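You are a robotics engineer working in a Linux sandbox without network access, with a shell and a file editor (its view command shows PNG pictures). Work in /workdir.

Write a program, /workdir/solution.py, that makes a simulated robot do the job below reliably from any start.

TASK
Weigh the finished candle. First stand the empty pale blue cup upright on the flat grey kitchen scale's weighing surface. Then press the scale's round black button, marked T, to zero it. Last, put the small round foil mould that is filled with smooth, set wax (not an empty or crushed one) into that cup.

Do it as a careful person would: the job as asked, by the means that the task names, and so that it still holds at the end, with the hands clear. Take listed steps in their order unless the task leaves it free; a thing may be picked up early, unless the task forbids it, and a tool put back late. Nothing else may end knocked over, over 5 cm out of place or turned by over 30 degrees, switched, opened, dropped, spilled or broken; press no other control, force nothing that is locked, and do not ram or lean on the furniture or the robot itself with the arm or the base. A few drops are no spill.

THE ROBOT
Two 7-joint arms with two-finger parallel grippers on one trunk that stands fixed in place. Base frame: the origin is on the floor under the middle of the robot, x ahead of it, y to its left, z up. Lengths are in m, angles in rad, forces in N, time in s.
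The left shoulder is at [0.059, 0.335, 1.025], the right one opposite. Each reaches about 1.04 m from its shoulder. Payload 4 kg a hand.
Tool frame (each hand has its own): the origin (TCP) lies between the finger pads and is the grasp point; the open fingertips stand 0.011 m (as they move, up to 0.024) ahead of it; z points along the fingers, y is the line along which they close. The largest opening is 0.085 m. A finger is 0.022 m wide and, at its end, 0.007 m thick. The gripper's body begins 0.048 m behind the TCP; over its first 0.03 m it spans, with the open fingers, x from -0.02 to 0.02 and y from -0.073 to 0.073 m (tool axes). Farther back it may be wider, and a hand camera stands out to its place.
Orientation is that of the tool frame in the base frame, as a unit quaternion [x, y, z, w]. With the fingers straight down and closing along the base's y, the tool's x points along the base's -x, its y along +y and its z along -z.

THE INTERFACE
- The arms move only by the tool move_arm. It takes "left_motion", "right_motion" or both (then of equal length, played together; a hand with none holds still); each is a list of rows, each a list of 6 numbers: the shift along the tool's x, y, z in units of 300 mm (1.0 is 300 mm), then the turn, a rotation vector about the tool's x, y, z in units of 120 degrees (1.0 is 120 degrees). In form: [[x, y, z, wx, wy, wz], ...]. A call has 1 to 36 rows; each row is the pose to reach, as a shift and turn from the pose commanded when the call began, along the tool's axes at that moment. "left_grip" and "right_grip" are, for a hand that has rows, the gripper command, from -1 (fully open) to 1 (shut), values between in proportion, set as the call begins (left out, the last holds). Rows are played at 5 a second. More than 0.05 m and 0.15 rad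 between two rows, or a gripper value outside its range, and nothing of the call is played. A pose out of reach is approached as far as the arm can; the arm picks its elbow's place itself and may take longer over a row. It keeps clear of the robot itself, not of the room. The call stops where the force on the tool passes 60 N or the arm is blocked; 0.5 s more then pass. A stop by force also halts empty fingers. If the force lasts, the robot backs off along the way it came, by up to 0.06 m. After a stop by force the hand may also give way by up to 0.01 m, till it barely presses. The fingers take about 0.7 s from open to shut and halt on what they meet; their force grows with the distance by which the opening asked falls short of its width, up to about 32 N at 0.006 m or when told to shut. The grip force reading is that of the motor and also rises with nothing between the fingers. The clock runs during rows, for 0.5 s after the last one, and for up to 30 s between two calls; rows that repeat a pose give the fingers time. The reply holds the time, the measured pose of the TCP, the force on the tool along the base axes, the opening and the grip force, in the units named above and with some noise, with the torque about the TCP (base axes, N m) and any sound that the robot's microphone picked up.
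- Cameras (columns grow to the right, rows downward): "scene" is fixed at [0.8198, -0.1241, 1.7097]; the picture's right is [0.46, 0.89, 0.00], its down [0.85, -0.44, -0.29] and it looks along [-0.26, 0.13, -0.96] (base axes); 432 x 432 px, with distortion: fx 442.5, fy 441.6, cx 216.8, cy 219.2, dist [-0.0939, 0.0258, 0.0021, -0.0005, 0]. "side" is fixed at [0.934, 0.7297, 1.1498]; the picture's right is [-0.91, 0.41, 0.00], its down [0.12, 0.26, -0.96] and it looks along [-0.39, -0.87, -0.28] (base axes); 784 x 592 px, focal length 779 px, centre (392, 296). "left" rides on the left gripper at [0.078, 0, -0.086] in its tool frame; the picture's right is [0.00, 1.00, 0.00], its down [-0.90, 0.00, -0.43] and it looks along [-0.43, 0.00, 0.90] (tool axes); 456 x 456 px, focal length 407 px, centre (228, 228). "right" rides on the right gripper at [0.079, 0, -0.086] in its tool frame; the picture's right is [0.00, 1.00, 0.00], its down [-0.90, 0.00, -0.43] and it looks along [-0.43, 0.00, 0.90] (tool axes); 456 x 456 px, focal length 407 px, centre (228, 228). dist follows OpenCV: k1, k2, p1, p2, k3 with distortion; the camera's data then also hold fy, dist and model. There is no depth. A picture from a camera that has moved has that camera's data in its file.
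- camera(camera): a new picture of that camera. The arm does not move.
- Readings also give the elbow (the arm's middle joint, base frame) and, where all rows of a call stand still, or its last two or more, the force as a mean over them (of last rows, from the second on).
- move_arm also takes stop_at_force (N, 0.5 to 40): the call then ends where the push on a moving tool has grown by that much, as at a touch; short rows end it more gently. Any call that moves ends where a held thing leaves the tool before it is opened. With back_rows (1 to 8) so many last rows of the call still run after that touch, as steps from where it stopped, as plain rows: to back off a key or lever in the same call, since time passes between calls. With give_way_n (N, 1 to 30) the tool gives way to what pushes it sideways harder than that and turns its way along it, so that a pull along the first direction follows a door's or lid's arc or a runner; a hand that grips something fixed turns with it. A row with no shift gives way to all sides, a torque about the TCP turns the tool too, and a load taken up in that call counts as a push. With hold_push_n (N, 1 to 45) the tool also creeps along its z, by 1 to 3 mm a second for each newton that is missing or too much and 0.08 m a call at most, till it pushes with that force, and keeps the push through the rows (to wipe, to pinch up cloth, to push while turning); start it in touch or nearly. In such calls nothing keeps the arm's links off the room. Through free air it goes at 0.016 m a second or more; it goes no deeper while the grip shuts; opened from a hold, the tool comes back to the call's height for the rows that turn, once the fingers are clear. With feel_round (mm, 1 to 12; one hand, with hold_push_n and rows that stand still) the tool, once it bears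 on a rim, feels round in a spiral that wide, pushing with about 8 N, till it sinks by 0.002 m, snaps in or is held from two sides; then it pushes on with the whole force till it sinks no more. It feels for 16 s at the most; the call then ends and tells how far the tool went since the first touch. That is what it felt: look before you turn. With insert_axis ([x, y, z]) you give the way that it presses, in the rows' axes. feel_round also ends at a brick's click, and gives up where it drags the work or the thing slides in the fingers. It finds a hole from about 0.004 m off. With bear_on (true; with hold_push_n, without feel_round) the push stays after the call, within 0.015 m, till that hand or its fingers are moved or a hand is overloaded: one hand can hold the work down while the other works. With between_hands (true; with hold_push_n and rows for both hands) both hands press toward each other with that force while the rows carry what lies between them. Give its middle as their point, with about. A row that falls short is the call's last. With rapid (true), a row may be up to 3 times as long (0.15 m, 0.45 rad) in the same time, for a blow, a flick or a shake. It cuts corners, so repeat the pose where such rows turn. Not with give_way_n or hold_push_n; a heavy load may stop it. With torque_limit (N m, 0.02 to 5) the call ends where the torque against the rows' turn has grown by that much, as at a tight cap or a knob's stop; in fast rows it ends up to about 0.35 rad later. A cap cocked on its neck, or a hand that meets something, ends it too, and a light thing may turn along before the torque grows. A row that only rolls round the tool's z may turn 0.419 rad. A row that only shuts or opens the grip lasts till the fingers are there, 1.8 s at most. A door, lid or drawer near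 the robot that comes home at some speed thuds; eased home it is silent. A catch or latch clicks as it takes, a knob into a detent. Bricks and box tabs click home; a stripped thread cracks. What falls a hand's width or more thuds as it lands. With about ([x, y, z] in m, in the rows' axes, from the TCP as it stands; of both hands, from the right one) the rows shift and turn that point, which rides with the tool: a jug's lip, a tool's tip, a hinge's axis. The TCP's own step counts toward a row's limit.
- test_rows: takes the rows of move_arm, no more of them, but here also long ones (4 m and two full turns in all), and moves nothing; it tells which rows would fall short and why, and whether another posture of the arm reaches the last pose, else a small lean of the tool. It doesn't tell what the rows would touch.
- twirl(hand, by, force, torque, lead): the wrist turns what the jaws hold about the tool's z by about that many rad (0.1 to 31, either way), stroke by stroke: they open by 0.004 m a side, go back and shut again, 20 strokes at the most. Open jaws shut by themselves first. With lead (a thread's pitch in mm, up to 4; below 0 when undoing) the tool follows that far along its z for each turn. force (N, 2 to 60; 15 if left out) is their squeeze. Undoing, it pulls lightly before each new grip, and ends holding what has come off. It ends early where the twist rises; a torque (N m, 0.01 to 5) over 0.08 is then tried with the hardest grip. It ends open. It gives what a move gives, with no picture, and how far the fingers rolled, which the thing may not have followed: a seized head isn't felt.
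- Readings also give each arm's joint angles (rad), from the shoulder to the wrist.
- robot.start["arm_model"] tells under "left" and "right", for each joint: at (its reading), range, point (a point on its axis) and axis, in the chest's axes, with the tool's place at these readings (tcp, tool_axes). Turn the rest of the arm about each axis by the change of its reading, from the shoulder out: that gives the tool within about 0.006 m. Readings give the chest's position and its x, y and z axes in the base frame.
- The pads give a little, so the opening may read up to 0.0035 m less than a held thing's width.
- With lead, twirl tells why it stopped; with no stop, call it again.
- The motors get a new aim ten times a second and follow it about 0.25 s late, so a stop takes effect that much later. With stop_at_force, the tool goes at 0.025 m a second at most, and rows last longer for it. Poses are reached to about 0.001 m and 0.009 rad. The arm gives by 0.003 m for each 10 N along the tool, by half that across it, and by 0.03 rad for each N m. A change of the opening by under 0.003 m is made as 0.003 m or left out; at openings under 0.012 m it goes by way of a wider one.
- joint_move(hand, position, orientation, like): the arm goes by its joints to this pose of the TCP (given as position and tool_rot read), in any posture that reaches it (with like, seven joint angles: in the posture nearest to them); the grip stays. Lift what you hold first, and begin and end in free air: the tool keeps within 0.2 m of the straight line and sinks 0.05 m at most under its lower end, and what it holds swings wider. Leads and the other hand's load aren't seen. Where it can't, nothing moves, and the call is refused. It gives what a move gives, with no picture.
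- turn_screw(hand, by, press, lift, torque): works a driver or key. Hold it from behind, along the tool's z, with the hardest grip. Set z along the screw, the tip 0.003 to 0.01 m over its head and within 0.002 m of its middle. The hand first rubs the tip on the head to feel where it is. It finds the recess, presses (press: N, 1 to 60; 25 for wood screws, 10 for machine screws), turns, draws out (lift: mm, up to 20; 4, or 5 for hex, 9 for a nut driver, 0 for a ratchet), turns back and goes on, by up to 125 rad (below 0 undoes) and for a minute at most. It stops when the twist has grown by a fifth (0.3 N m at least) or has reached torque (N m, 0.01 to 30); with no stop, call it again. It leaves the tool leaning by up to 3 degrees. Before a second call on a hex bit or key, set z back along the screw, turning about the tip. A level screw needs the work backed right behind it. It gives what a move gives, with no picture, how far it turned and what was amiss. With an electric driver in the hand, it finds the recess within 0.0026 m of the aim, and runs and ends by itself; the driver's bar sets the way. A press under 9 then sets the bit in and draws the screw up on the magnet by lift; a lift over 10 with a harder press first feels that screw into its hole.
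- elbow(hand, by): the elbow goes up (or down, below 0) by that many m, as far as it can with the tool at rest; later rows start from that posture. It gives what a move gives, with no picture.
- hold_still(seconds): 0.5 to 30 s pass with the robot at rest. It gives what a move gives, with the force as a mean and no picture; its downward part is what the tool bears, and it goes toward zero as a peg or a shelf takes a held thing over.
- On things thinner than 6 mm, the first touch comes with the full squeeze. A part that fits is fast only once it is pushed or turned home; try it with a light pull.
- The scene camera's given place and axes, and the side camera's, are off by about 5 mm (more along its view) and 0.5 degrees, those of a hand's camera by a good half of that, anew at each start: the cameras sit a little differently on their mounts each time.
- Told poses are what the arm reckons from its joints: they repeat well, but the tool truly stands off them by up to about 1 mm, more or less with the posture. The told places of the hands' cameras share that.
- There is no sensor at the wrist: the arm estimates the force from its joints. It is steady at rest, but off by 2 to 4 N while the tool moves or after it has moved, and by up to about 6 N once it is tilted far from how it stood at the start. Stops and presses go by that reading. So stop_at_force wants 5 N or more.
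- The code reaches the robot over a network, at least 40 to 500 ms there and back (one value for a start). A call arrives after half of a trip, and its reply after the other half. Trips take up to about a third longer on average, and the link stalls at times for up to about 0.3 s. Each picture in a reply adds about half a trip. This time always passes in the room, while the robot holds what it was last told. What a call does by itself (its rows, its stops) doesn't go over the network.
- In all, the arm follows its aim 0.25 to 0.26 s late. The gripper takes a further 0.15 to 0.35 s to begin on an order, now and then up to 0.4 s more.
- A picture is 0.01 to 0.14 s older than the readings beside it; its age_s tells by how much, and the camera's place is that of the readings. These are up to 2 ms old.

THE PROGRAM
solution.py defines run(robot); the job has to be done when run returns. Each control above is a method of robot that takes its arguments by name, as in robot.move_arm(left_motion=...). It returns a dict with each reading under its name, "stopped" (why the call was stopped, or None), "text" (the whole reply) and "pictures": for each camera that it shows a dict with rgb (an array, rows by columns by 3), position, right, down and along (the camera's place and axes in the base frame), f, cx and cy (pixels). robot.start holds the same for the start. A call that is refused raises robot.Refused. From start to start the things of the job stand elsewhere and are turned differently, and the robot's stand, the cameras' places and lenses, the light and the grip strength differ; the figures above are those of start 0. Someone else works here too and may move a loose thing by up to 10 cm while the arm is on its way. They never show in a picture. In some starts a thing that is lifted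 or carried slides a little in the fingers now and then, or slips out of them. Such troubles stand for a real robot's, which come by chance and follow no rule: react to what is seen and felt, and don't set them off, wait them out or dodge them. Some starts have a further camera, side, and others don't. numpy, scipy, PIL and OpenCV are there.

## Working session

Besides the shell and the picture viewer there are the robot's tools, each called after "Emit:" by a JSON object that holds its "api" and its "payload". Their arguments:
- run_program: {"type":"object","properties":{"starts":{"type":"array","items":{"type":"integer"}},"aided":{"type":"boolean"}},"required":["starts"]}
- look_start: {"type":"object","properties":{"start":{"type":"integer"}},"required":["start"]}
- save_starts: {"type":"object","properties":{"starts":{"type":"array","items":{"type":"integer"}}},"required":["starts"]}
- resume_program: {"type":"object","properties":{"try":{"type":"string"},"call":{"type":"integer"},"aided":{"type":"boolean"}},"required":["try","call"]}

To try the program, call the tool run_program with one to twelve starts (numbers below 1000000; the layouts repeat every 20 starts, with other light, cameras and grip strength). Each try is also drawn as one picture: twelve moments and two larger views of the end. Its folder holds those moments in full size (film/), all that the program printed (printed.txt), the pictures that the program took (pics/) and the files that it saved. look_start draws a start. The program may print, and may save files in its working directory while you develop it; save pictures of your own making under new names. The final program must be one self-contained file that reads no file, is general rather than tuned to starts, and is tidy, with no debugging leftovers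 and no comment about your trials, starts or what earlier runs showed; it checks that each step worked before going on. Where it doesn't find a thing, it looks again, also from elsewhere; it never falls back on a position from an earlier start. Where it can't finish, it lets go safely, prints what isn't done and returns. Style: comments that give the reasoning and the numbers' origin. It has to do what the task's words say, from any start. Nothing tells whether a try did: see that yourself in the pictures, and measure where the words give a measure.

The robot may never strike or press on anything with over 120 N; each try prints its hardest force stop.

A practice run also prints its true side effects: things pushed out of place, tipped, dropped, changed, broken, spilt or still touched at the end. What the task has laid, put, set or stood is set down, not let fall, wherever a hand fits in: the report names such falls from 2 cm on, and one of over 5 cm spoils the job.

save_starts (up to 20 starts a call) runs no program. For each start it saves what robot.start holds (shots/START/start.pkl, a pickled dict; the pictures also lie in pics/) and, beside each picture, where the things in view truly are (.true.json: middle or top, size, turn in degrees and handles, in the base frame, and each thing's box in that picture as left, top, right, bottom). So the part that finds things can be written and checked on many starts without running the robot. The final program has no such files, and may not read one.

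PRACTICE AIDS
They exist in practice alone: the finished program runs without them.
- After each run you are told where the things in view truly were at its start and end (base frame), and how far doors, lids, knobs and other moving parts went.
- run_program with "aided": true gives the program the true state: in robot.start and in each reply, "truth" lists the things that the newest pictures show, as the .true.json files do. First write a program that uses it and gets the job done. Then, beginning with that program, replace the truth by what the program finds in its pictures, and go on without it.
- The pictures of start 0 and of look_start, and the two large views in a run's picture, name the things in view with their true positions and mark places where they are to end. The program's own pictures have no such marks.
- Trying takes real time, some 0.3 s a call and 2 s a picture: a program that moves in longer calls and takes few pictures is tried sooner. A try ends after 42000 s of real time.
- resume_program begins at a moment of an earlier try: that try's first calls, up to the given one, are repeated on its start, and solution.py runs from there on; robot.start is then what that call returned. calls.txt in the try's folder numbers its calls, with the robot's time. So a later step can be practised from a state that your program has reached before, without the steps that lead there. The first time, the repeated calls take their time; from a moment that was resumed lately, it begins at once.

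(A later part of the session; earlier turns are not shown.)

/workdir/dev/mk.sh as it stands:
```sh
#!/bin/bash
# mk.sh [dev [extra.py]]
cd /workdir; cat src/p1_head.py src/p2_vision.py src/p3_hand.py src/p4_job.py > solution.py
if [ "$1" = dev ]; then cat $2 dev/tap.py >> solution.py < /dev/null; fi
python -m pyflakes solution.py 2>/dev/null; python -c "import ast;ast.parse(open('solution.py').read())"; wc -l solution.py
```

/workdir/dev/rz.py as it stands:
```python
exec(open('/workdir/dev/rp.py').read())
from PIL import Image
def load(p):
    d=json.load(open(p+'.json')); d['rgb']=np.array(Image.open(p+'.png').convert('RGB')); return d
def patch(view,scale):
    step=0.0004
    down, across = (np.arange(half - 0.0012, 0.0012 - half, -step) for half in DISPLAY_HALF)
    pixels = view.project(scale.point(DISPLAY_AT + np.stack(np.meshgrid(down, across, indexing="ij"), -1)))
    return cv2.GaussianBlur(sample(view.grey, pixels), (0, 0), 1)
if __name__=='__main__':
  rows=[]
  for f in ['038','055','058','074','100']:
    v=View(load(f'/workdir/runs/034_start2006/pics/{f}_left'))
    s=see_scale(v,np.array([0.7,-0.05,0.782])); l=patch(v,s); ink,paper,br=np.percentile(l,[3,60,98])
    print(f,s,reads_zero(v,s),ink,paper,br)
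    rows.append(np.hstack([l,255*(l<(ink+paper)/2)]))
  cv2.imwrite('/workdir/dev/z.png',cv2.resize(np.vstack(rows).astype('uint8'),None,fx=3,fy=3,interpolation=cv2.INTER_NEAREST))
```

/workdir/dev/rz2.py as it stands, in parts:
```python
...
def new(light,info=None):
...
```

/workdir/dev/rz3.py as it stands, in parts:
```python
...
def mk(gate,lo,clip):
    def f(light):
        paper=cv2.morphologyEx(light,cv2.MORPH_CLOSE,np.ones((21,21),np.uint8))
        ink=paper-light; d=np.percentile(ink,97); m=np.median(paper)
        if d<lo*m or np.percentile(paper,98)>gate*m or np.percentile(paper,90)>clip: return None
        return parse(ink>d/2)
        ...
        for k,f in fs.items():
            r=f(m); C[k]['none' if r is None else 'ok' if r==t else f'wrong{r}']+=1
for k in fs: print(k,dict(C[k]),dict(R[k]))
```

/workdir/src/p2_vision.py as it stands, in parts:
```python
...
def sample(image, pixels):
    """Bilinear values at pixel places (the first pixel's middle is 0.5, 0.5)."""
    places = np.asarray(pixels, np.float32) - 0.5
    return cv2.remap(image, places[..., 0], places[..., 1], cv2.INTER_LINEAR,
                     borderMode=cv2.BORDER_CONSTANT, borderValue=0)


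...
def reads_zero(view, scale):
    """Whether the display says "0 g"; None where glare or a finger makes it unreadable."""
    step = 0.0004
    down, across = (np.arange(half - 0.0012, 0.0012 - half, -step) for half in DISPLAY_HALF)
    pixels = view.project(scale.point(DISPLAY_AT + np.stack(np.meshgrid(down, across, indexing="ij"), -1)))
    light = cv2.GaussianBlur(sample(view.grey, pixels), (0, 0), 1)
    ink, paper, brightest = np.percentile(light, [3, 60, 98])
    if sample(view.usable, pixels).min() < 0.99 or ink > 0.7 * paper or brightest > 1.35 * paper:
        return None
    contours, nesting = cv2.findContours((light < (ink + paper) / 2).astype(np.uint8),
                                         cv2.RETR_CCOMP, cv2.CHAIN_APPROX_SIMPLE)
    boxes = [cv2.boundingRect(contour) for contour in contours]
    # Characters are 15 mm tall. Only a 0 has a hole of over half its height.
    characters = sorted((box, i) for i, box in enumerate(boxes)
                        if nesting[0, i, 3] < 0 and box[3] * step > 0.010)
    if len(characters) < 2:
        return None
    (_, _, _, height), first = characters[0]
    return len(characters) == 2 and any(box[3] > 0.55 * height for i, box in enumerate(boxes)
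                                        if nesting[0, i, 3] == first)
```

```bash
cd /workdir && python - <<'E'
p='src/p2_vision.py'; s=open(p).read()
a=s.index("    ink, paper, brightest = np.percentile(light, [3, 60, 98])")
s=s[:a]+'''    # Closing over 8 mm, wider than any stroke, leaves the blank display with its glare.
    blank = cv2.morphologyEx(light, cv2.MORPH_CLOSE, np.ones((21, 21), np.uint8))
    ink = blank - light
    darkest = np.percentile(ink, 97)
    if sample(view.usable, pixels).min() < 0.99 or darkest < 0.25 * np.median(blank):
        return None
    contours, nesting = cv2.findContours((ink > darkest / 2).astype(np.uint8),
                                         cv2.RETR_CCOMP, cv2.CHAIN_APPROX_SIMPLE)
    boxes = [cv2.boundingRect(contour) for contour in contours]
    # Characters are 15 mm tall; "0 g" is 29 mm wide, and a second digit adds 12 mm.
    characters = sorted((box, i) for i, box in enumerate(boxes)
                        if nesting[0, i, 3] < 0 and box[3] * step > 0.010)
    if len(characters) < 2:
        return None
    ((left, _, _, height), first), ((last, _, width, _), _) = characters[0], characters[-1]
    if (last + width - left) * step > 0.035:
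        return False
    # Only a 0 has a hole of over half its height; without one, glare may have broken its ring.
    return any(box[3] > 0.55 * height for i, box in enumerate(boxes) if nesting[0, i, 3] == first) or None


'''
open(p,'w').write(s)
E
tail -c 300 src_v3/p2_vision.py | od -c | tail -3
cat > dev/rz4.py <<'E'
import sys; sys.path.insert(0,'dev')
from rz2 import *
src=open('src/p2_vision.py').read(); body=src[src.index("    # Closing over 8 mm"):].replace("sample(view.usable, pixels).min() < 0.99 or ","")
exec("def f(light):\n"+body)
rng=np.random.default_rng(0); C=Counter(); R=Counter()
for p,l,o in res:
    t=new(l); R[t,f(l)]+=1
    if t is None: continue
    for _ in range(20):
        y,x=np.mgrid[:l.shape[0],:l.shape[1]]
        g=rng.uniform(20,200)*np.exp(-((x-rng.uniform(-30,175))**2/(2*rng.uniform(15,70)**2)+(y-rng.uniform(-25,80))**2/(2*rng.uniform(10,40)**2)))
        m=np.minimum(255*((l/255)**2.2+(g/200)**1*0.8)**(1/2.2),255).astype(np.float32)
        r=f(m); C['none' if r is None else 'ok' if r==t else f'wrong{r}']+=1
print(C,R)
E
python dev/rz4.py; python dev/rz.py; dev/mk.sh
```

```text
0000420   e   s   t   i   n   g   [   0   ,       i   ,       3   ]    
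0000440   =   =       f   i   r   s   t   )  \n  \n  \n
0000454
Counter({'ok': 3901, 'none': 1216, 'wrongFalse': 3}) Counter({(True, True): 158, (False, False): 90, (False, None): 8, (None, None): 6})
038 Scale(centre=array([ 0.7 , -0.05,  0.78]), yaw=np.float64(6.2875105373776625)) False 98.86478805541992 170.63272094726562 206.2702178955078
055 Scale(centre=array([ 0.7 , -0.05,  0.78]), yaw=np.float64(6.28751064686506)) True 110.16775321960449 171.6880645751953 208.62522888183594
058 Scale(centre=array([ 0.7 , -0.05,  0.78]), yaw=np.float64(6.287729196170235)) True 104.9909839630127 166.01536560058594 199.9616241455078
074 Scale(centre=array([ 0.7 , -0.05,  0.78]), yaw=np.float64(6.2884034666194895)) True 110.47423362731934 174.79440307617188 211.089599609375
100 Scale(centre=array([ 0.7 , -0.05,  0.78]), yaw=np.float64(6.287679027725469)) False 113.39179420471191 188.44146728515625 228.46893310546875
1088 solution.py
```

```bash
cd /workdir && cat >> dev/rz4.py <<'E'
show=[l for p,l,o in res if f(l) is None]; print([p[14:] for p,l,o in res if f(l) is None])
show+= [np.zeros_like(show[0])]*(len(show)%2)
cv2.imwrite('dev/z.png',cv2.resize(np.hstack([np.vstack(show[::2]),np.vstack(show[1::2])]).astype('uint8'),None,fx=2,fy=2))
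E
python dev/rz4.py
```

```text
Counter({'ok': 3901, 'none': 1216, 'wrongFalse': 3}) Counter({(True, True): 158, (False, False): 90, (False, None): 8, (None, None): 6})
['024_start4/pics/037_left.png', '024_start6/pics/026_left.png', '024_start6/pics/029_left.png', '024_start6/pics/052_left.png', '024_start6/pics/054_left.png', '024_start9/pics/027_left.png', '024_start9/pics/029_left.png', '024_start9/pics/074_left.png', '024_start9/pics/076_left.png', '030_start1032/pics/034_left.png', '031_start129/pics/046_left.png', '031_start129/pics/048_left.png', '031_start129/pics/051_left.png', '033_start129/pics/059_left.png']
```

View /workdir/dev/z.png

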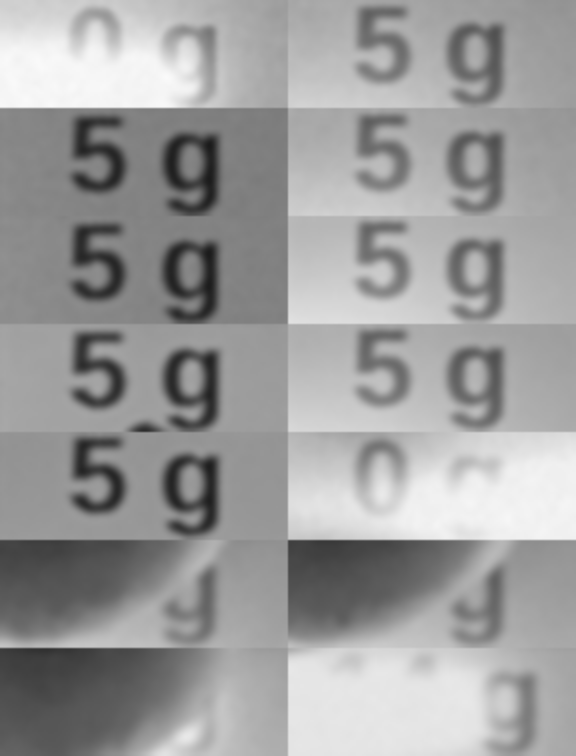

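```bash
cd /workdir && python - <<'E'
p='src/p2_vision.py'; s=open(p).read()
a=s.index("    # Only a 0 has a hole of over half its height; without one")
s=s[:a]+'''    # Only a 0 has a hole of over half its height, but glare may break its ring.
    zero = any(box[3] > 0.55 * height for i, box in enumerate(boxes) if nesting[0, i, 3] == first)
    return zero if zero or np.ptp(blank) < 0.2 * np.median(blank) else None


'''
open(p,'w').write(s)
E
python dev/rz4.py | head -1; dev/mk.sh; sed -n '/^def reads_zero/,/^# Moving/p' solution.py
```

```text
Counter({'ok': 3926, 'none': 1185, 'wrongFalse': 9}) Counter({(True, True): 158, (False, False): 94, (None, None): 6, (False, None): 4})
1089 solution.py
def reads_zero(view, scale):
    """Whether the display says "0 g"; None where glare or a finger makes it unreadable."""
    step = 0.0004
    down, across = (np.arange(half - 0.0012, 0.0012 - half, -step) for half in DISPLAY_HALF)
    pixels = view.project(scale.point(DISPLAY_AT + np.stack(np.meshgrid(down, across, indexing="ij"), -1)))
    light = cv2.GaussianBlur(sample(view.grey, pixels), (0, 0), 1)
    # Closing over 8 mm, wider than any stroke, leaves the blank display with its glare.
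    blank = cv2.morphologyEx(light, cv2.MORPH_CLOSE, np.ones((21, 21), np.uint8))
    ink = blank - light
    darkest = np.percentile(ink, 97)
    if sample(view.usable, pixels).min() < 0.99 or darkest < 0.25 * np.median(blank):
        return None
    contours, nesting = cv2.findContours((ink > darkest / 2).astype(np.uint8),
                                         cv2.RETR_CCOMP, cv2.CHAIN_APPROX_SIMPLE)
    boxes = [cv2.boundingRect(contour) for contour in contours]
    # Characters are 15 mm tall; "0 g" is 29 mm wide, and a second digit adds 12 mm.
    characters = sorted((box, i) for i, box in enumerate(boxes)
                        if nesting[0, i, 3] < 0 and box[3] * step > 0.010)
    if len(characters) < 2:
        return None
    ((left, _, _, height), first), ((last, _, width, _), _) = characters[0], characters[-1]
    if (last + width - left) * step > 0.035:
        return False
    # Only a 0 has a hole of over half its height, but glare may break its ring.
    zero = any(box[3] > 0.55 * height for i, box in enumerate(boxes) if nesting[0, i, 3] == first)
    return zero if zero or np.ptp(blank) < 0.2 * np.median(blank) else None


# ======================================================================
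# Moving
```

View /workdir/runs/034_start2000/film.png

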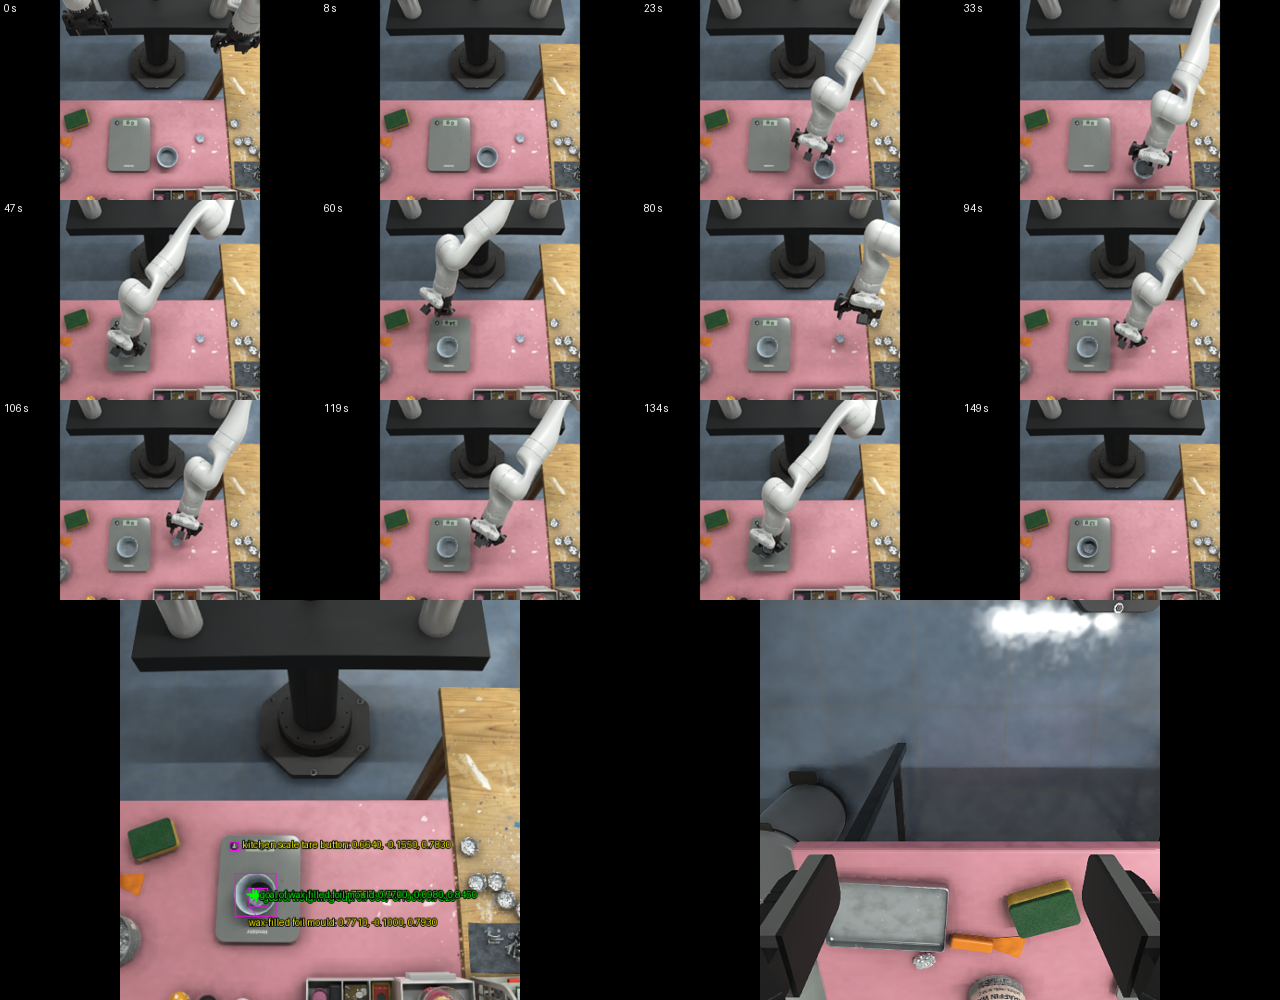

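Emit:
{"api": "run_program", "payload": {"starts": [2010,2011,2012,2013,2014,2015,2016,2017,2018,2019], "aided": false}}

```text
start 2010: the program ran to its end; ended at 106 s after 61 calls; force stops 0; side effects: none; picture: runs/035_start2010/film.png
truly, at the start (base frame, m): weighing cup middle [0.749, 0.111, 0.794], turned 178.0 degrees; kitchen scale pan top [0.718, -0.1, 0.782], turned -90.0 degrees; kitchen scale tare button middle [0.614, -0.155, 0.783], slid to -0.0 (shut 0.0, open 0.002); wax-filled foil mould middle [0.53, 0.093, 0.771], turned 168.0 degrees; sponge middle [0.6, -0.33, 0.78]; kitchen scale middle [0.7, -0.1, 0.773], turned -90.0 degrees; plastic wax scraper middle [0.685, -0.411, 0.771], turned 80.0 degrees; wax pellet tub middle [0.81, -0.39, 0.802], turned -90.0 degrees; foil mould middle [0.614, 0.345, 0.767], turned 58.0 degrees
truly, at the end (base frame, m): weighing cup middle [0.718, -0.101, 0.812], turned 162.0 degrees; kitchen scale pan top [0.718, -0.1, 0.782], turned -90.0 degrees; kitchen scale tare button middle [0.614, -0.155, 0.783], slid to -0.0 (shut 0.0, open 0.002); wax-filled foil mould middle [0.721, -0.104, 0.793], turned 156.0 degrees; steel spoon middle [0.529, 0.577, 0.769], turned -89.0 degrees; sponge middle [0.6, -0.33, 0.78]; foil mould middle [0.614, 0.345, 0.767], turned 58.0 degrees; cooling tray middle [0.62, -0.57, 0.772], turned -94.0 degrees
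truly, parts that move: kitchen scale tare button slides from 0 (shut) to 2 (open) mm: -0 at the start, -0 to 2 on the way, -0 at the end; upper organiser drawer slides from 0 (shut) to 85 (open) mm: 0 at the start, 0 to 0 on the way, 0 at the end; lower organiser drawer slides from 0 (shut) to 85 (open) mm: 0 at the start, 0 to 0 on the way, 0 at the end
Done.

start 2011: the program ran to its end; ended at 111 s after 59 calls; force stops 0; side effects: none; picture: runs/035_start2011/film.png
truly, at the start (base frame, m): weighing cup middle [0.711, 0.262, 0.794], turned -92.0 degrees; kitchen scale pan top [0.718, -0.05, 0.782], turned -90.0 degrees; kitchen scale tare button middle [0.614, -0.105, 0.783], slid to -0.0 (shut 0.0, open 0.002); wax-filled foil mould middle [0.712, 0.114, 0.771], turned 130.0 degrees; hot plate knob middle [0.511, 0.755, 0.792], turned to 0.0 degrees (shut 0.0, open 240.0); steel spoon middle [0.529, 0.627, 0.769], turned -89.0 degrees
truly, at the end (base frame, m): weighing cup middle [0.72, -0.048, 0.812], turned -114.0 degrees; kitchen scale pan top [0.718, -0.05, 0.782], turned -90.0 degrees; kitchen scale tare button middle [0.614, -0.105, 0.783], slid to -0.0 (shut 0.0, open 0.002); wax-filled foil mould middle [0.723, -0.047, 0.793], turned 125.0 degrees; steel spoon middle [0.529, 0.627, 0.769], turned -89.0 degrees; foil mould middle [0.614, 0.395, 0.767], turned 58.0 degrees; cooling tray middle [0.62, -0.52, 0.772], turned -94.0 degrees; sponge middle [0.6, -0.28, 0.78]
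truly, parts that move: kitchen scale tare button slides from 0 (shut) to 2 (open) mm: -0 at the start, -0 to 2 on the way, -0 at the end; hot plate knob turns from 0 (shut) to 240 (open) degrees: 0 at the start, 0 to 0 on the way, 0 at the end; upper organiser drawer slides from 0 (shut) to 85 (open) mm: 0 at the start, 0 to 0 on the way, 0 at the end; lower organiser drawer slides from 0 (shut) to 85 (open) mm: 0 at the start, 0 to 0 on the way, 0 at the end
Done.

start 2012: the program ran to its end; ended at 151 s after 81 calls; force stops 0; side effects: none; picture: runs/035_start2012/film.png
truly, at the start (base frame, m): weighing cup middle [0.595, 0.244, 0.794], turned 63.0 degrees; kitchen scale pan top [0.768, -0.05, 0.782], turned -90.0 degrees; kitchen scale tare button middle [0.664, -0.105, 0.783], slid to -0.0 (shut 0.0, open 0.002); wax-filled foil mould middle [0.573, 0.006, 0.771], turned 173.0 degrees; sponge middle [0.65, -0.28, 0.78]; foil mould middle [0.664, 0.395, 0.767], turned 58.0 degrees; kitchen scale middle [0.75, -0.05, 0.773], turned -90.0 degrees
truly, at the end (base frame, m): weighing cup middle [0.77, -0.05, 0.812], turned 49.0 degrees; kitchen scale pan top [0.768, -0.05, 0.782], turned -90.0 degrees; kitchen scale tare button middle [0.664, -0.105, 0.783], slid to -0.0 (shut 0.0, open 0.002); wax-filled foil mould middle [0.775, -0.052, 0.793], turned 180.0 degrees
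truly, parts that move: kitchen scale tare button slides from 0 (shut) to 2 (open) mm: -0 at the start, -0 to 2 on the way, -0 at the end; upper organiser drawer slides from 0 (shut) to 85 (open) mm: 0 at the start, 0 to 0 on the way, 0 at the end; lower organiser drawer slides from 0 (shut) to 85 (open) mm: 0 at the start, 0 to 0 on the way, 0 at the end
Looking again: the cup has been moved.
Looking again: the move was stopped: stopped in row 5 (left hand): the held thing left the tool; the commanded pose is now the measured one.
Done.

start 2013: the program ran to its end; ended at 119 s after 64 calls; force stops 0; side effects: none; picture: runs/035_start2013/film.png
truly, at the start (base frame, m): weighing cup middle [0.691, 0.214, 0.794], turned -126.0 degrees; kitchen scale pan top [0.718, -0.05, 0.782], turned -90.0 degrees; kitchen scale tare button middle [0.614, -0.105, 0.783], slid to -0.0 (shut 0.0, open 0.002); wax-filled foil mould middle [0.542, 0.196, 0.771], turned 74.0 degrees; sponge middle [0.6, -0.28, 0.78]; kitchen scale middle [0.7, -0.05, 0.773], turned -90.0 degrees
truly, at the end (base frame, m): weighing cup middle [0.719, -0.05, 0.812], turned -145.0 degrees; kitchen scale pan top [0.718, -0.05, 0.782], turned -90.0 degrees; kitchen scale tare button middle [0.614, -0.105, 0.783], slid to -0.0 (shut 0.0, open 0.002); wax-filled foil mould middle [0.72, -0.051, 0.793], turned 62.0 degrees; steel spoon middle [0.528, 0.628, 0.769], turned -89.0 degrees; foil mould middle [0.614, 0.395, 0.767], turned 58.0 degrees; cooling tray middle [0.62, -0.52, 0.772], turned -94.0 degrees; sponge middle [0.6, -0.28, 0.78]
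truly, parts that move: kitchen scale tare button slides from 0 (shut) to 2 (open) mm: -0 at the start, -0 to 2 on the way, -0 at the end; upper organiser drawer slides from 0 (shut) to 85 (open) mm: 0 at the start, 0 to 0 on the way, 0 at the end; lower organiser drawer slides from 0 (shut) to 85 (open) mm: 0 at the start, 0 to 0 on the way, 0 at the end
Done.

start 2014: the program ran to its end; ended at 130 s after 68 calls; force stops 0; side effects: none; picture: runs/035_start2014/film.png
truly, at the start (base frame, m): weighing cup middle [0.82, 0.239, 0.794], turned 176.0 degrees; kitchen scale pan top [0.768, -0.05, 0.782], turned -90.0 degrees; kitchen scale tare button middle [0.664, -0.105, 0.783], slid to -0.0 (shut 0.0, open 0.002); wax-filled foil mould middle [0.601, 0.101, 0.771], turned -50.0 degrees; sponge middle [0.65, -0.28, 0.78]; kitchen scale middle [0.75, -0.05, 0.773], turned -90.0 degrees
truly, at the end (base frame, m): weighing cup middle [0.768, -0.049, 0.812], turned 161.0 degrees; kitchen scale pan top [0.768, -0.05, 0.782], turned -90.0 degrees; kitchen scale tare button middle [0.664, -0.105, 0.783], slid to -0.0 (shut 0.0, open 0.002); wax-filled foil mould middle [0.772, -0.049, 0.793], turned -54.0 degrees
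truly, parts that move: kitchen scale tare button slides from 0 (shut) to 2 (open) mm: -0 at the start, -0 to 2 on the way, -0 at the end; upper organiser drawer slides from 0 (shut) to 85 (open) mm: 0 at the start, 0 to 0 on the way, 0 at the end; lower organiser drawer slides from 0 (shut) to 85 (open) mm: 0 at the start, 0 to 0 on the way, 0 at the end
Looking again: the cup has been moved.
Done.

start 2015: the program ran to its end; ended at 154 s after 89 calls; force stops 0; side effects: none; picture: runs/035_start2015/film.png
truly, at the start (base frame, m): weighing cup middle [0.746, 0.211, 0.794], turned -119.0 degrees; kitchen scale pan top [0.718, -0.1, 0.782], turned -90.0 degrees; kitchen scale tare button middle [0.614, -0.155, 0.783], slid to -0.0 (shut 0.0, open 0.002); wax-filled foil mould middle [0.804, 0.09, 0.771], turned -39.0 degrees; sponge middle [0.6, -0.33, 0.78]; foil mould middle [0.614, 0.345, 0.767], turned 58.0 degrees; kitchen scale middle [0.7, -0.1, 0.773], turned -90.0 degrees
truly, at the end (base frame, m): weighing cup middle [0.721, -0.1, 0.812], turned -139.0 degrees; kitchen scale pan top [0.718, -0.1, 0.782], turned -90.0 degrees; kitchen scale tare button middle [0.614, -0.155, 0.783], slid to -0.0 (shut 0.0, open 0.002); wax-filled foil mould middle [0.719, -0.101, 0.793], turned -58.0 degrees; steel spoon middle [0.529, 0.577, 0.769], turned -89.0 degrees; sponge middle [0.6, -0.33, 0.78]; foil mould middle [0.614, 0.345, 0.767], turned 58.0 degrees; cooling tray middle [0.62, -0.57, 0.772], turned -94.0 degrees
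truly, parts that move: kitchen scale tare button slides from 0 (shut) to 2 (open) mm: -0 at the start, -0 to 2 on the way, -0 at the end; upper organiser drawer slides from 0 (shut) to 85 (open) mm: 0 at the start, 0 to 0 on the way, 0 at the end; lower organiser drawer slides from 0 (shut) to 85 (open) mm: 0 at the start, 0 to 0 on the way, 0 at the end
Looking again: the move was stopped: stopped in row 2 (left hand): the held thing left the tool; the commanded pose is now the measured one.
Looking again: the cup has been moved.
Done.

start 2016: the program ran to its end; ended at 135 s after 68 calls; force stops 0; side effects: none; picture: runs/035_start2016/film.png
truly, at the start (base frame, m): weighing cup middle [0.598, 0.232, 0.794], turned -51.0 degrees; kitchen scale pan top [0.768, -0.05, 0.782], turned -90.0 degrees; kitchen scale tare button middle [0.664, -0.105, 0.783], slid to -0.0 (shut 0.0, open 0.002); wax-filled foil mould middle [0.761, 0.286, 0.771], turned -129.0 degrees; foil mould middle [0.664, 0.395, 0.767], turned 58.0 degrees; sponge middle [0.65, -0.28, 0.78]; foil mould middle [0.741, 0.405, 0.767], turned -81.0 degrees
truly, at the end (base frame, m): weighing cup middle [0.77, -0.05, 0.812], turned -71.0 degrees; kitchen scale pan top [0.768, -0.05, 0.782], turned -90.0 degrees; kitchen scale tare button middle [0.664, -0.105, 0.783], slid to -0.0 (shut 0.0, open 0.002); wax-filled foil mould middle [0.772, -0.052, 0.793], turned -150.0 degrees
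truly, parts that move: kitchen scale tare button slides from 0 (shut) to 2 (open) mm: -0 at the start, -0 to 2 on the way, -0 at the end; upper organiser drawer slides from 0 (shut) to 85 (open) mm: 0 at the start, 0 to 0 on the way, 0 at the end; lower organiser drawer slides from 0 (shut) to 85 (open) mm: 0 at the start, 0 to 0 on the way, 0 at the end
Looking again: the cup has been moved.
Done.

start 2017: the program ran to its end; ended at 567 s after 231 calls; force stops 0; side effects: none; picture: runs/035_start2017/film.png
truly, at the start (base frame, m): weighing cup middle [0.557, 0.33, 0.794], turned -148.0 degrees; kitchen scale pan top [0.718, 0.0, 0.782], turned -90.0 degrees; kitchen scale tare button middle [0.614, -0.055, 0.783], slid to -0.0 (shut 0.0, open 0.002); wax-filled foil mould middle [0.652, 0.281, 0.771], turned 146.0 degrees; foil mould middle [0.614, 0.445, 0.767], turned 58.0 degrees
truly, at the end (base frame, m): weighing cup middle [0.634, 0.183, 0.794], turned -149.0 degrees; kitchen scale pan top [0.718, 0.0, 0.782], turned -90.0 degrees; kitchen scale tare button middle [0.614, -0.055, 0.783], slid to -0.0 (shut 0.0, open 0.002); wax-filled foil mould middle [0.652, 0.281, 0.771], turned 146.0 degrees; foil mould middle [0.614, 0.445, 0.767], turned 58.0 degrees; cooling tray middle [0.62, -0.47, 0.772], turned -94.0 degrees
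truly, parts that move: kitchen scale tare button slides from 0 (shut) to 2 (open) mm: -0 at the start, -0 to -0 on the way, -0 at the end; upper organiser drawer slides from 0 (shut) to 85 (open) mm: 0 at the start, 0 to 0 on the way, 0 at the end; lower organiser drawer slides from 0 (shut) to 85 (open) mm: 0 at the start, 0 to 0 on the way, 0 at the end
Looking again: the hand doesn't reach its place.
Looking again: the hand doesn't reach its place.
Looking again: the hand doesn't reach its place.
Looking again: the hand doesn't reach its place.
Looking again: the hand doesn't reach its place.
Looking again: the hand doesn't reach its place.
Looking again: the hand doesn't reach its place.
Looking again: the hand doesn't reach its place.
Looking again: the hand doesn't reach its place.
Looking again: the hand doesn't reach its place.
Looking again: the hand doesn't reach its place.
Looking again: the hand doesn't reach its place.
Not done: standing the cup on the scale; zeroing the scale; putting the mould into the cup.

start 2018: the program ran to its end; ended at 139 s after 85 calls; force stops 0; side effects: none; picture: runs/035_start2018/film.png
truly, at the start (base frame, m): weighing cup middle [0.798, 0.06, 0.794], turned -106.0 degrees; kitchen scale pan top [0.718, -0.1, 0.782], turned -90.0 degrees; kitchen scale tare button middle [0.614, -0.155, 0.783], slid to -0.0 (shut 0.0, open 0.002); wax-filled foil mould middle [0.656, 0.195, 0.771], turned -109.0 degrees; foil mould middle [0.614, 0.345, 0.767], turned 58.0 degrees; foil mould middle [0.691, 0.355, 0.767], turned -81.0 degrees; foil mould middle [0.689, 0.397, 0.767], turned -119.0 degrees; sponge middle [0.6, -0.33, 0.78]; foil mould middle [0.727, 0.414, 0.767], turned 138.0 degrees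; foil mould middle [0.672, 0.505, 0.767], turned -69.0 degrees
truly, at the end (base frame, m): weighing cup middle [0.716, -0.098, 0.812], turned -131.0 degrees; kitchen scale pan top [0.718, -0.1, 0.782], turned -90.0 degrees; kitchen scale tare button middle [0.614, -0.155, 0.783], slid to -0.0 (shut 0.0, open 0.002); wax-filled foil mould middle [0.717, -0.098, 0.793], turned -143.0 degrees; steel spoon middle [0.529, 0.577, 0.769], turned -89.0 degrees; sponge middle [0.6, -0.33, 0.78]; hot plate knob middle [0.511, 0.705, 0.792], turned to 0.0 degrees (shut 0.0, open 240.0); foil mould middle [0.614, 0.345, 0.767], turned 58.0 degrees; cooling tray middle [0.62, -0.57, 0.772], turned -94.0 degrees
truly, parts that move: kitchen scale tare button slides from 0 (shut) to 2 (open) mm: -0 at the start, -0 to 2 on the way, -0 at the end; hot plate knob turns from 0 (shut) to 240 (open) degrees: 0 at the start, 0 to 0 on the way, 0 at the end; upper organiser drawer slides from 0 (shut) to 85 (open) mm: 0 at the start, 0 to 0 on the way, 0 at the end; lower organiser drawer slides from 0 (shut) to 85 (open) mm: 0 at the start, 0 to 0 on the way, 0 at the end
Looking again: the cup has been moved.
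Looking again: the move was stopped: stopped in row 8 (left hand): the held thing left the tool; the commanded pose is now the measured one.
Done.

start 2019: the program ran to its end; ended at 112 s after 61 calls; force stops 0; side effects: none; picture: runs/035_start2019/film.png
truly, at the start (base frame, m): weighing cup middle [0.703, 0.215, 0.794], turned 124.0 degrees; kitchen scale pan top [0.768, -0.05, 0.782], turned -90.0 degrees; kitchen scale tare button middle [0.664, -0.105, 0.783], slid to -0.0 (shut 0.0, open 0.002); wax-filled foil mould middle [0.658, 0.307, 0.771], turned -172.0 degrees; foil mould middle [0.664, 0.395, 0.767], turned 58.0 degrees; sponge middle [0.65, -0.28, 0.78]; foil mould middle [0.741, 0.405, 0.767], turned -81.0 degrees; foil mould middle [0.739, 0.447, 0.767], turned -119.0 degrees; foil mould middle [0.777, 0.464, 0.767], turned 138.0 degrees; kitchen scale middle [0.75, -0.05, 0.773], turned -90.0 degrees; foil mould middle [0.722, 0.555, 0.767], turned -69.0 degrees
truly, at the end (base frame, m): weighing cup middle [0.765, -0.053, 0.812], turned 106.0 degrees; kitchen scale pan top [0.768, -0.05, 0.782], turned -90.0 degrees; kitchen scale tare button middle [0.664, -0.105, 0.783], slid to -0.0 (shut 0.0, open 0.002); wax-filled foil mould middle [0.769, -0.056, 0.793], turned 159.0 degrees
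truly, parts that move: kitchen scale tare button slides from 0 (shut) to 2 (open) mm: -0 at the start, -0 to 2 on the way, -0 at the end; upper organiser drawer slides from 0 (shut) to 85 (open) mm: 0 at the start, 0 to 0 on the way, 0 at the end; lower organiser drawer slides from 0 (shut) to 85 (open) mm: 0 at the start, 0 to 0 on the way, 0 at the end
Done.
```

View /workdir/runs/035_start2017/film.png

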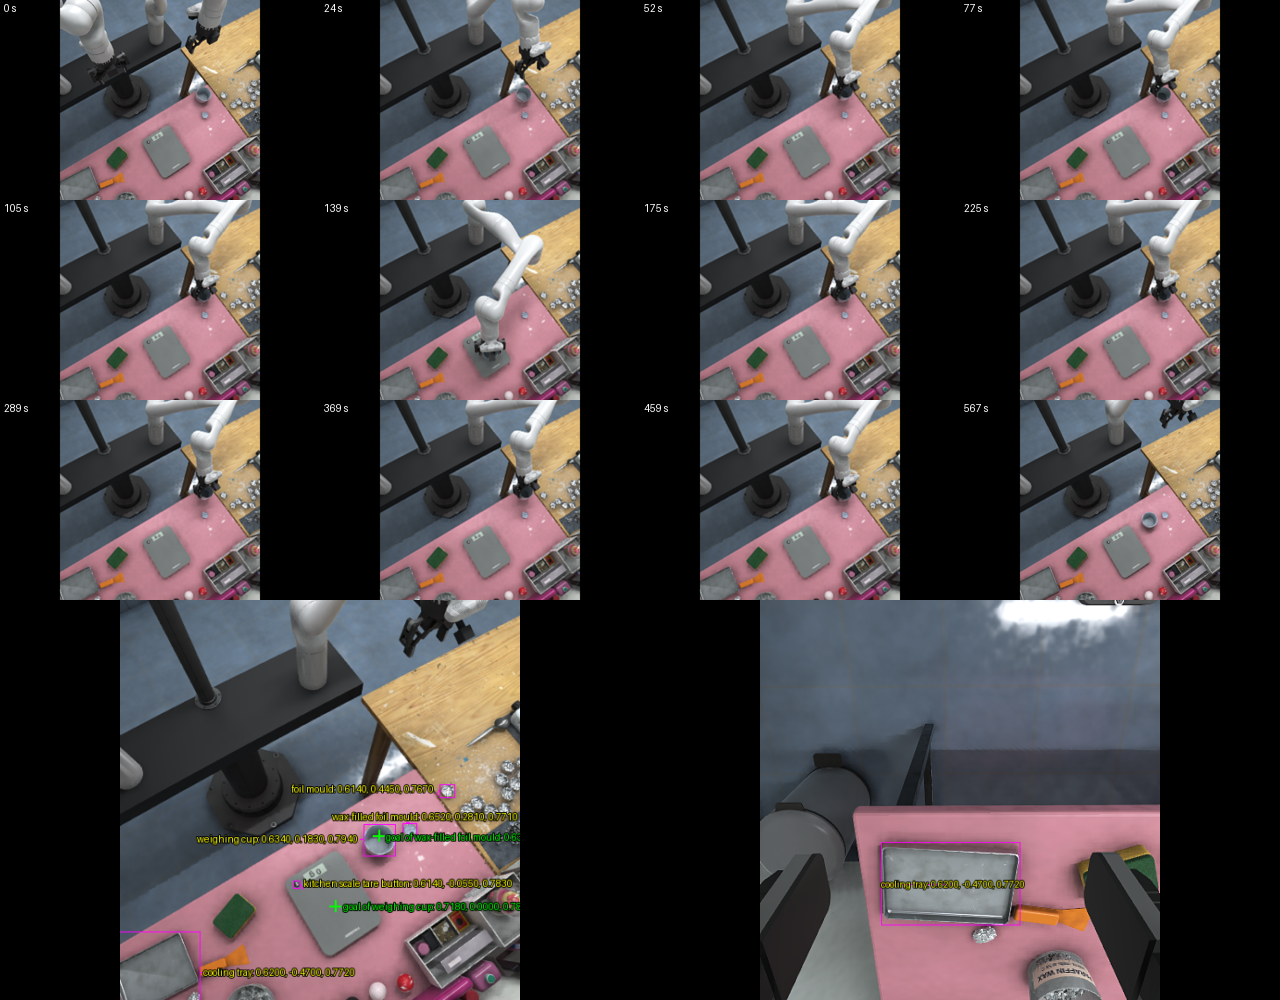

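```bash
cd /workdir && head -60 runs/035_start2017/calls.txt | tr '\n' ';'; ls runs/035_start2017/pics | grep png | head -24 | tr '\n' ' '; cp solution.py dev/clean_b.py
```

```text
1 2.8 s move_arm;2 8.4 s move_arm;3 8.9 s camera;4 12.6 s move_arm;5 18.2 s move_arm;6 18.7 s camera;7 23.0 s move_arm;8 23.6 s camera;9 26.5 s move_arm;10 27.0 s camera;11 29.3 s move_arm;12 29.8 s camera;13 33.0 s move_arm;14 33.5 s camera;15 35.8 s move_arm;16 38.4 s move_arm;17 43.9 s move_arm;18 45.1 s move_arm;19 46.3 s move_arm;20 52.1 s move_arm;21 56.0 s move_arm;22 58.0 s move_arm;23 61.2 s move_arm;24 65.4 s move_arm;25 66.0 s camera;26 70.3 s move_arm;27 70.8 s camera;28 73.9 s move_arm;29 74.4 s camera;30 76.7 s move_arm;31 77.2 s camera;32 80.3 s move_arm;33 80.9 s camera;34 83.1 s move_arm;35 85.8 s move_arm;36 91.2 s move_arm;37 92.4 s move_arm;38 93.6 s move_arm;39 99.4 s move_arm;40 103.0 s move_arm;41 105.0 s move_arm;42 108.3 s move_arm;43 112.5 s move_arm;44 113.0 s camera;45 117.3 s move_arm;46 117.8 s camera;47 120.9 s move_arm;48 121.5 s camera;49 123.8 s move_arm;50 124.3 s camera;51 127.5 s move_arm;52 128.0 s camera;53 130.8 s move_arm;54 133.4 s move_arm;55 138.6 s move_arm;56 139.9 s move_arm;57 141.1 s move_arm;58 146.9 s move_arm;59 150.3 s move_arm;60 152.3 s move_arm;000_left.png 000_right.png 000_scene.png 000_side.png 004_scene.png 008_left.png 010_left.png 013_left.png 016_left.png 018_left.png 034_left.png 036_left.png 039_left.png 042_left.png 044_left.png 060_left.png 062_left.png 065_left.png 067_left.png 070_left.png 084_left.png 087_left.png 089_left.png 091_left.png 
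```

```bash
cd /workdir && cat > dev/x_short.py <<'E'
MOST_SETBACKS = 2
E
dev/mk.sh dev dev/x_short.py
```

```text
1134 solution.py
```

Emit:
{"api": "run_program", "payload": {"starts": [2017], "aided": true}}

```text
start 2017: the program ran to its end; ended at 112 s after 43 calls; force stops 0; side effects: none; picture: runs/036_start2017/film.png
truly, at the start (base frame, m): weighing cup middle [0.557, 0.33, 0.794], turned -148.0 degrees; kitchen scale pan top [0.718, 0.0, 0.782], turned -90.0 degrees; kitchen scale tare button middle [0.614, -0.055, 0.783], slid to -0.0 (shut 0.0, open 0.002); wax-filled foil mould middle [0.652, 0.281, 0.771], turned 146.0 degrees; foil mould middle [0.614, 0.445, 0.767], turned 58.0 degrees
truly, at the end (base frame, m): weighing cup middle [0.556, 0.331, 0.794], turned -138.0 degrees; kitchen scale pan top [0.718, 0.0, 0.782], turned -90.0 degrees; kitchen scale tare button middle [0.614, -0.055, 0.783], slid to -0.0 (shut 0.0, open 0.002); wax-filled foil mould middle [0.652, 0.281, 0.771], turned 146.0 degrees; foil mould middle [0.614, 0.445, 0.767], turned 58.0 degrees; cooling tray middle [0.62, -0.47, 0.772], turned -94.0 degrees
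truly, parts that move: kitchen scale tare button slides from 0 (shut) to 2 (open) mm: -0 at the start, -0 to -0 on the way, -0 at the end
Looking again: the hand doesn't reach its place.
Looking again: the hand doesn't reach its place.
Not done: standing the cup on the scale; zeroing the scale; putting the mould into the cup.
```

```bash
cd /workdir && head -50 runs/036_start2017/trace.txt | cut -c1-260; python - <<'E'
import pickle,numpy as np
log=pickle.load(open('/workdir/runs/036_start2017/log.pkl','rb'))
m=log[0][2]['arm_model']['left']; print(m['range'])
for i,(tag,k,r) in enumerate(log[:26]):
    if 'left_joint angles' in r: print(i,tag[-28:],r['left_joint angles'],r['left_elbow'],r['left_tool_rot'])
print(log[17][2]['text'][:1200])
E
```

```text
       measure_mount [-0.0026 -0.0018  0.0077  0.0011]
       measure_mount [0.0009 0.003  0.0042 0.0049]
  1 t2.8 begin/park/go l n8 p[0.3549, 0.453, 1.1048] F[2.3, 0.3, 0.1] w0.085 0.1   
  2 t8.4 begin/park/go r n18 p[0.3538, -0.4543, 1.1054] F[0.1, 0.3, -0.1] w0.085 0.1   
  3 begin/scene camera {'camera': 'scene'} ('weighing', [0.557, 0.33, 0.794], 0) ('wax-fill', [0.652, 0.281, 0.771], 0)
  4 t12.6 begin/use_hand/turn_camera_outward l n11 p[0.3546, 0.4525, 1.1045] F[0.9, 0.2, -1.1] w0.085 0.1   
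  5 t18.2 inspect/views_of_scale/look_from_above/go l n23 p[0.6578, 0.0186, 1.0426] F[1.1, 2.7, -2.8] w0.085 0.1 ask 0.0850  
  6 inspect/views_of_scale/look_from_above/look camera {'camera': 'left'} ('weighing', [0.557, 0.33, 0.794], 0) ('wax-fill', [0.652, 0.281, 0.771], 0)
       see_button None
       see_button [ 0.6144 -0.0556  0.7834]
       see_scale (array([ 0.7003, -0.0011,  0.7804]), np.float64(6.284))
       see_cup None
  7 t23.0 stand_cup/pick/find/look_from_above/go l n15 p[0.5302, 0.3301, 1.0301] F[2.2, 0.1, -3.1] w0.085 0.1 ask 0.0850  
  8 stand_cup/pick/find/look_from_above/look camera {'camera': 'left'} ('weighing', [0.557, 0.33, 0.794], 0) ('wax-fill', [0.652, 0.281, 0.771], 0)
       see_cup [0.5577 0.3295 0.8243]
  9 t26.7 stand_cup/pick/go l n9 p[0.5361, 0.3299, 0.8692] F[1.3, 2.0, -1.2] w0.085 0.1 ask 0.0850  
 10 stand_cup/pick/look camera {'camera': 'left'} ('weighing', [0.557, 0.33, 0.794], 0) ('wax-fill', [0.652, 0.281, 0.771], 0)
       see_cup [0.5576 0.3296 0.8233]
 11 t29.4 stand_cup/pick/go l n5 p[0.5478, 0.3294, 0.8444] F[0.9, 1.5, -0.3] w0.085 0.0 ask 0.0850  
 12 stand_cup/pick/look camera {'camera': 'left'} ('weighing', [0.557, 0.33, 0.794], 0) ('wax-fill', [0.652, 0.281, 0.771], 0)
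       see_cup [0.5576 0.3294 0.8234]
 13 t33.1 stand_cup/pick/go l n7 p[0.5625, 0.3298, 0.8144] F[0.8, 2.6, 0.0] w0.085 0.1   
 14 stand_cup/pick/look camera {'camera': 'left'} ('weighing', [0.557, 0.33, 0.794], 0) ('wax-fill', [0.652, 0.281, 0.771], 0)
       see_cup [0.5578 0.3294 0.8228]
 15 t36.0 stand_cup/pick/grip l n3 p[0.5626, 0.3298, 0.8157] F[0.1, 2.6, 2.6] w0.0768 9.1 ask 0.0730  
 16 t38.6 stand_cup/carry/go l n8 p[0.5629, 0.3296, 0.8485] F[3.1, 1.2, -0.9] w0.0764 8.6   
 17 t44.0 stand_cup/carry/go l n25 p[0.7176, 0.0054, 0.8499] F[0.3, 1.9, -1.3] w0.076 7.8   
 18 t45.2 stand_cup/carry/go l n3 p[0.7175, 0.0056, 0.85] F[0.3, 1.9, -1.4] w0.076 7.2   
 19 t46.4 stand_cup/carry/go l n3 p[0.7175, 0.0056, 0.8499] F[0.4, 2.0, -1.3] w0.076 7.5   
Looking again: the hand doesn't reach its place.
 20 t52.2 let_go l n24 p[0.5625, 0.3301, 0.8505] F[0.4, 2.4, -1.7] w0.076 8.2   
 21 t55.8 let_go l n13 p[0.5623, 0.3299, 0.8163] F[1.7, 0.4, -1.4] w0.076 7.4   
 22 t57.8 let_go/grip l n3 p[0.5624, 0.3299, 0.8163] F[1.9, 0.4, -1.5] w0.085 0.1 ask 0.0850  
 23 t61.0 let_go/rise l n11 p[0.5265, 0.3297, 0.893] F[2.0, 0.3, -2.7] w0.085 0.0   
 24 t65.3 inspect/views_of_scale/look_from_above/go l n16 p[0.652, 0.0151, 1.0392] F[0.7, 2.4, -1.6] w0.085 0.1 ask 0.0850  
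 25 inspect/views_of_scale/look_from_above/look camera {'camera': 'left'} ('weighing', [0.556, 0.33, 0.794], 0) ('wax-fill', [0.652, 0.281, 0.771], 0)
       see_button [ 0.6144 -0.0555  0.7833]
       see_scale (array([ 0.7004, -0.0011,  0.7803]), np.float64(-0.0))
       see_cup None
 26 t70.2 stand_cup/pick/find/look_from_above/go l n15 p[0.5319, 0.3308, 1.034] F[0.5, 2.1, -2.3] w0.085 0.0 ask 0.0850  
 27 stand_cup/pick/find/look_from_above/look camera {'camera': 'left'} ('weighing', [0.556, 0.33, 0.794], 0) ('wax-fill', [0.652, 0.281, 0.771], 0)
       see_cup [0.5568 0.3298 0.8244]
 28 t73.8 stand_cup/pick/go l n9 p[0.5355, 0.3298, 0.8698] F[0.7, 2.1, -0.9] w0.085 0.0 ask 0.0850  
 29 stand_cup/pick/look camera {'camera': 'left'} ('weighing', [0.556, 0.33, 0.794], 0) ('wax-fill', [0.652, 0.281, 0.771], 0)
       see_cup [0.5568 0.3301 0.8235]
 30 t76.6 stand_cup/pick/go l n5 p[0.547, 0.3301, 0.8443] F[2.3, 0.3, -3.1] w0.085 0.0 ask 0.0850  
 31 stand_cup/pick/look camera {'camera': 'left'} ('weighing', [0.556, 0.33, 0.794], 0) ('wax-fill', [0.652, 0.281, 0.771], 0)
       see_cup [0.5567 0.33   0.8237]
 32 t80.3 stand_cup/pick/go l n7 p[0.5613, 0.3304, 0.8145] F[0.2, 1.3, -4.0] w0.085 0.0   
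 33 stand_cup/pick/look camera {'camera': 'left'} ('weighing', [0.556, 0.33, 0.794], 0) ('wax-fill', [0.652, 0.281, 0.771], 0)
[[-3.05433, 3.05433], [-2.19911, 2.19911], [-3.05433, 3.05433], [0.03491, 2.53073], [-3.05433, 3.05433], [-2.04204, 2.04204], [-3.05433, 3.05433]]
0 start [1.005, 0.302, 1.344, 1.491, -0.293, 1.578, -2.815] [0.1389, 0.225, 1.4251] [0.001, 1.0, 0.0, 0.001]
1 begin/park/go [1.054, -0.079, 1.388, 1.684, 0.079, 1.471, -2.813] [0.056, 0.3591, 1.445] [0.001, 1.0, 0.0, 0.001]
2 begin/park/go [1.052, -0.079, 1.388, 1.684, 0.079, 1.471, -2.813] [0.056, 0.3591, 1.445] [0.001, 1.0, 0.0, 0.001]
4 use_hand/turn_camera_outward [1.756, -0.864, 0.986, 1.684, 0.747, 1.918, -0.67] [0.127, 0.64, 1.302] [1.0, -0.002, 0.002, 0.0]
5 _of_scale/look_from_above/go [3.03, -0.941, 1.702, 1.175, 1.175, 1.333, -0.588] [0.3959, 0.355, 1.2778] [0.948, -0.236, 0.209, 0.055]
7 pick/find/look_from_above/go [2.051, -0.731, 1.363, 1.908, 1.075, 1.176, -0.942] [0.1969, 0.5699, 1.3419] [0.976, -0.003, 0.22, 0.0]
9 stand_cup/pick/go [2.241, -0.899, 1.758, 2.162, 1.541, 0.923, -1.326] [0.2719, 0.5771, 1.2919] [0.976, -0.002, 0.217, -0.001]
11 stand_cup/pick/go [2.288, -0.956, 1.822, 2.15, 1.628, 0.918, -1.372] [0.293, 0.578, 1.2729] [0.976, -0.002, 0.217, -0.001]
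13 stand_cup/pick/go [2.325, -1.033, 1.887, 2.133, 1.742, 0.915, -1.422] [0.315, 0.5819, 1.246] [0.975, -0.002, 0.221, 0.001]
15 stand_cup/pick/grip [2.325, -1.03, 1.885, 2.133, 1.74, 0.915, -1.421] [0.315, 0.5809, 1.2459] [0.975, -0.002, 0.222, 0.001]
16 stand_cup/carry/go [2.293, -0.969, 1.817, 2.108, 1.614, 0.923, -1.333] [0.2971, 0.5792, 1.2679] [0.975, -0.002, 0.222, 0.001]
17 stand_cup/carry/go [3.058, -1.353, 1.646, 1.227, 1.62, 1.229, -0.723] [0.469, 0.3521, 1.1219] [0.95, -0.223, 0.212, 0.054]
18 stand_cup/carry/go [3.058, -1.351, 1.648, 1.227, 1.62, 1.229, -0.723] [0.469, 0.3521, 1.123] [0.95, -0.223, 0.212, 0.053]
19 stand_cup/carry/go [3.058, -1.351, 1.648, 1.227, 1.62, 1.229, -0.723] [0.469, 0.3521, 1.123] [0.95, -0.223, 0.212, 0.053]
20 let_go [2.272, -1.197, 1.576, 2.1, 1.679, 1.243, -1.307] [0.3208, 0.6201, 1.184] [0.976, -0.002, 0.218, 0.0]
21 let_go [2.288, -1.267, 1.635, 2.126, 1.78, 1.236, -1.346] [0.332, 0.6229, 1.1568] [0.976, -0.006, 0.217, 0.001]
22 let_go/grip [2.288, -1.267, 1.635, 2.126, 1.78, 1.236, -1.346] [0.332, 0.6229, 1.1568] [0.976, -0.006, 0.217, 0.001]
23 let_go/rise [2.206, -1.105, 1.456, 2.162, 1.548, 1.269, -1.306] [0.2901, 0.6241, 1.22] [0.976, -0.006, 0.217, 0.001]
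24 _of_scale/look_from_above/go [3.026, -1.049, 1.499, 1.213, 1.368, 1.454, -0.668] [0.4198, 0.3601, 1.24] [0.946, -0.236, 0.213, 0.055]
clock: 44.0
left_position: [0.7176, 0.0054, 0.8499]
left_tool_rot: [0.95, -0.223, 0.212, 0.054]
left_ft_force: [0.3, 1.9, -1.3]
left_wrist_torque: [-0.37, -0.07, -0.05]
left_opening: 0.076
left_finger_force: 7.8
left_joint angles: [3.058, -1.353, 1.646, 1.227, 1.62, 1.229, -0.723]
left_elbow: [0.469, 0.3521, 1.1219]
left hand out of reach, approached as far as the arm can: row 22 (row 22: joint 1 at its end (1 is at the shoulder); short by 0.008 m and 0.017 rad)
right_position: [0.3538, -0.4544, 1.1052]
right_tool_rot: [0.001, 1.0, 0.0, 0.001]
right_ft_force: [0.2, -0.9, -0.3]
right_wrist_torque: [0.13, 0.09, -0.04]
right_opening: 0.085
right_finger_force: 0.0
right_joint angles: [1.443, -0.478, 1.276, 1.682, 0.457, 1.604, 2.955]
right_elbow: [0.0459, -0.5179, 1.4011]
left joints allow a turn about the tool's z of: [3.665, -2.269]
chest position: [0.0002, -0.0001, 1.0248]
chest axes: [[1.0, 0.0, 0.0], [0.0, 1.0, 0.0], [0.0, 0.0, 1.0]]
```

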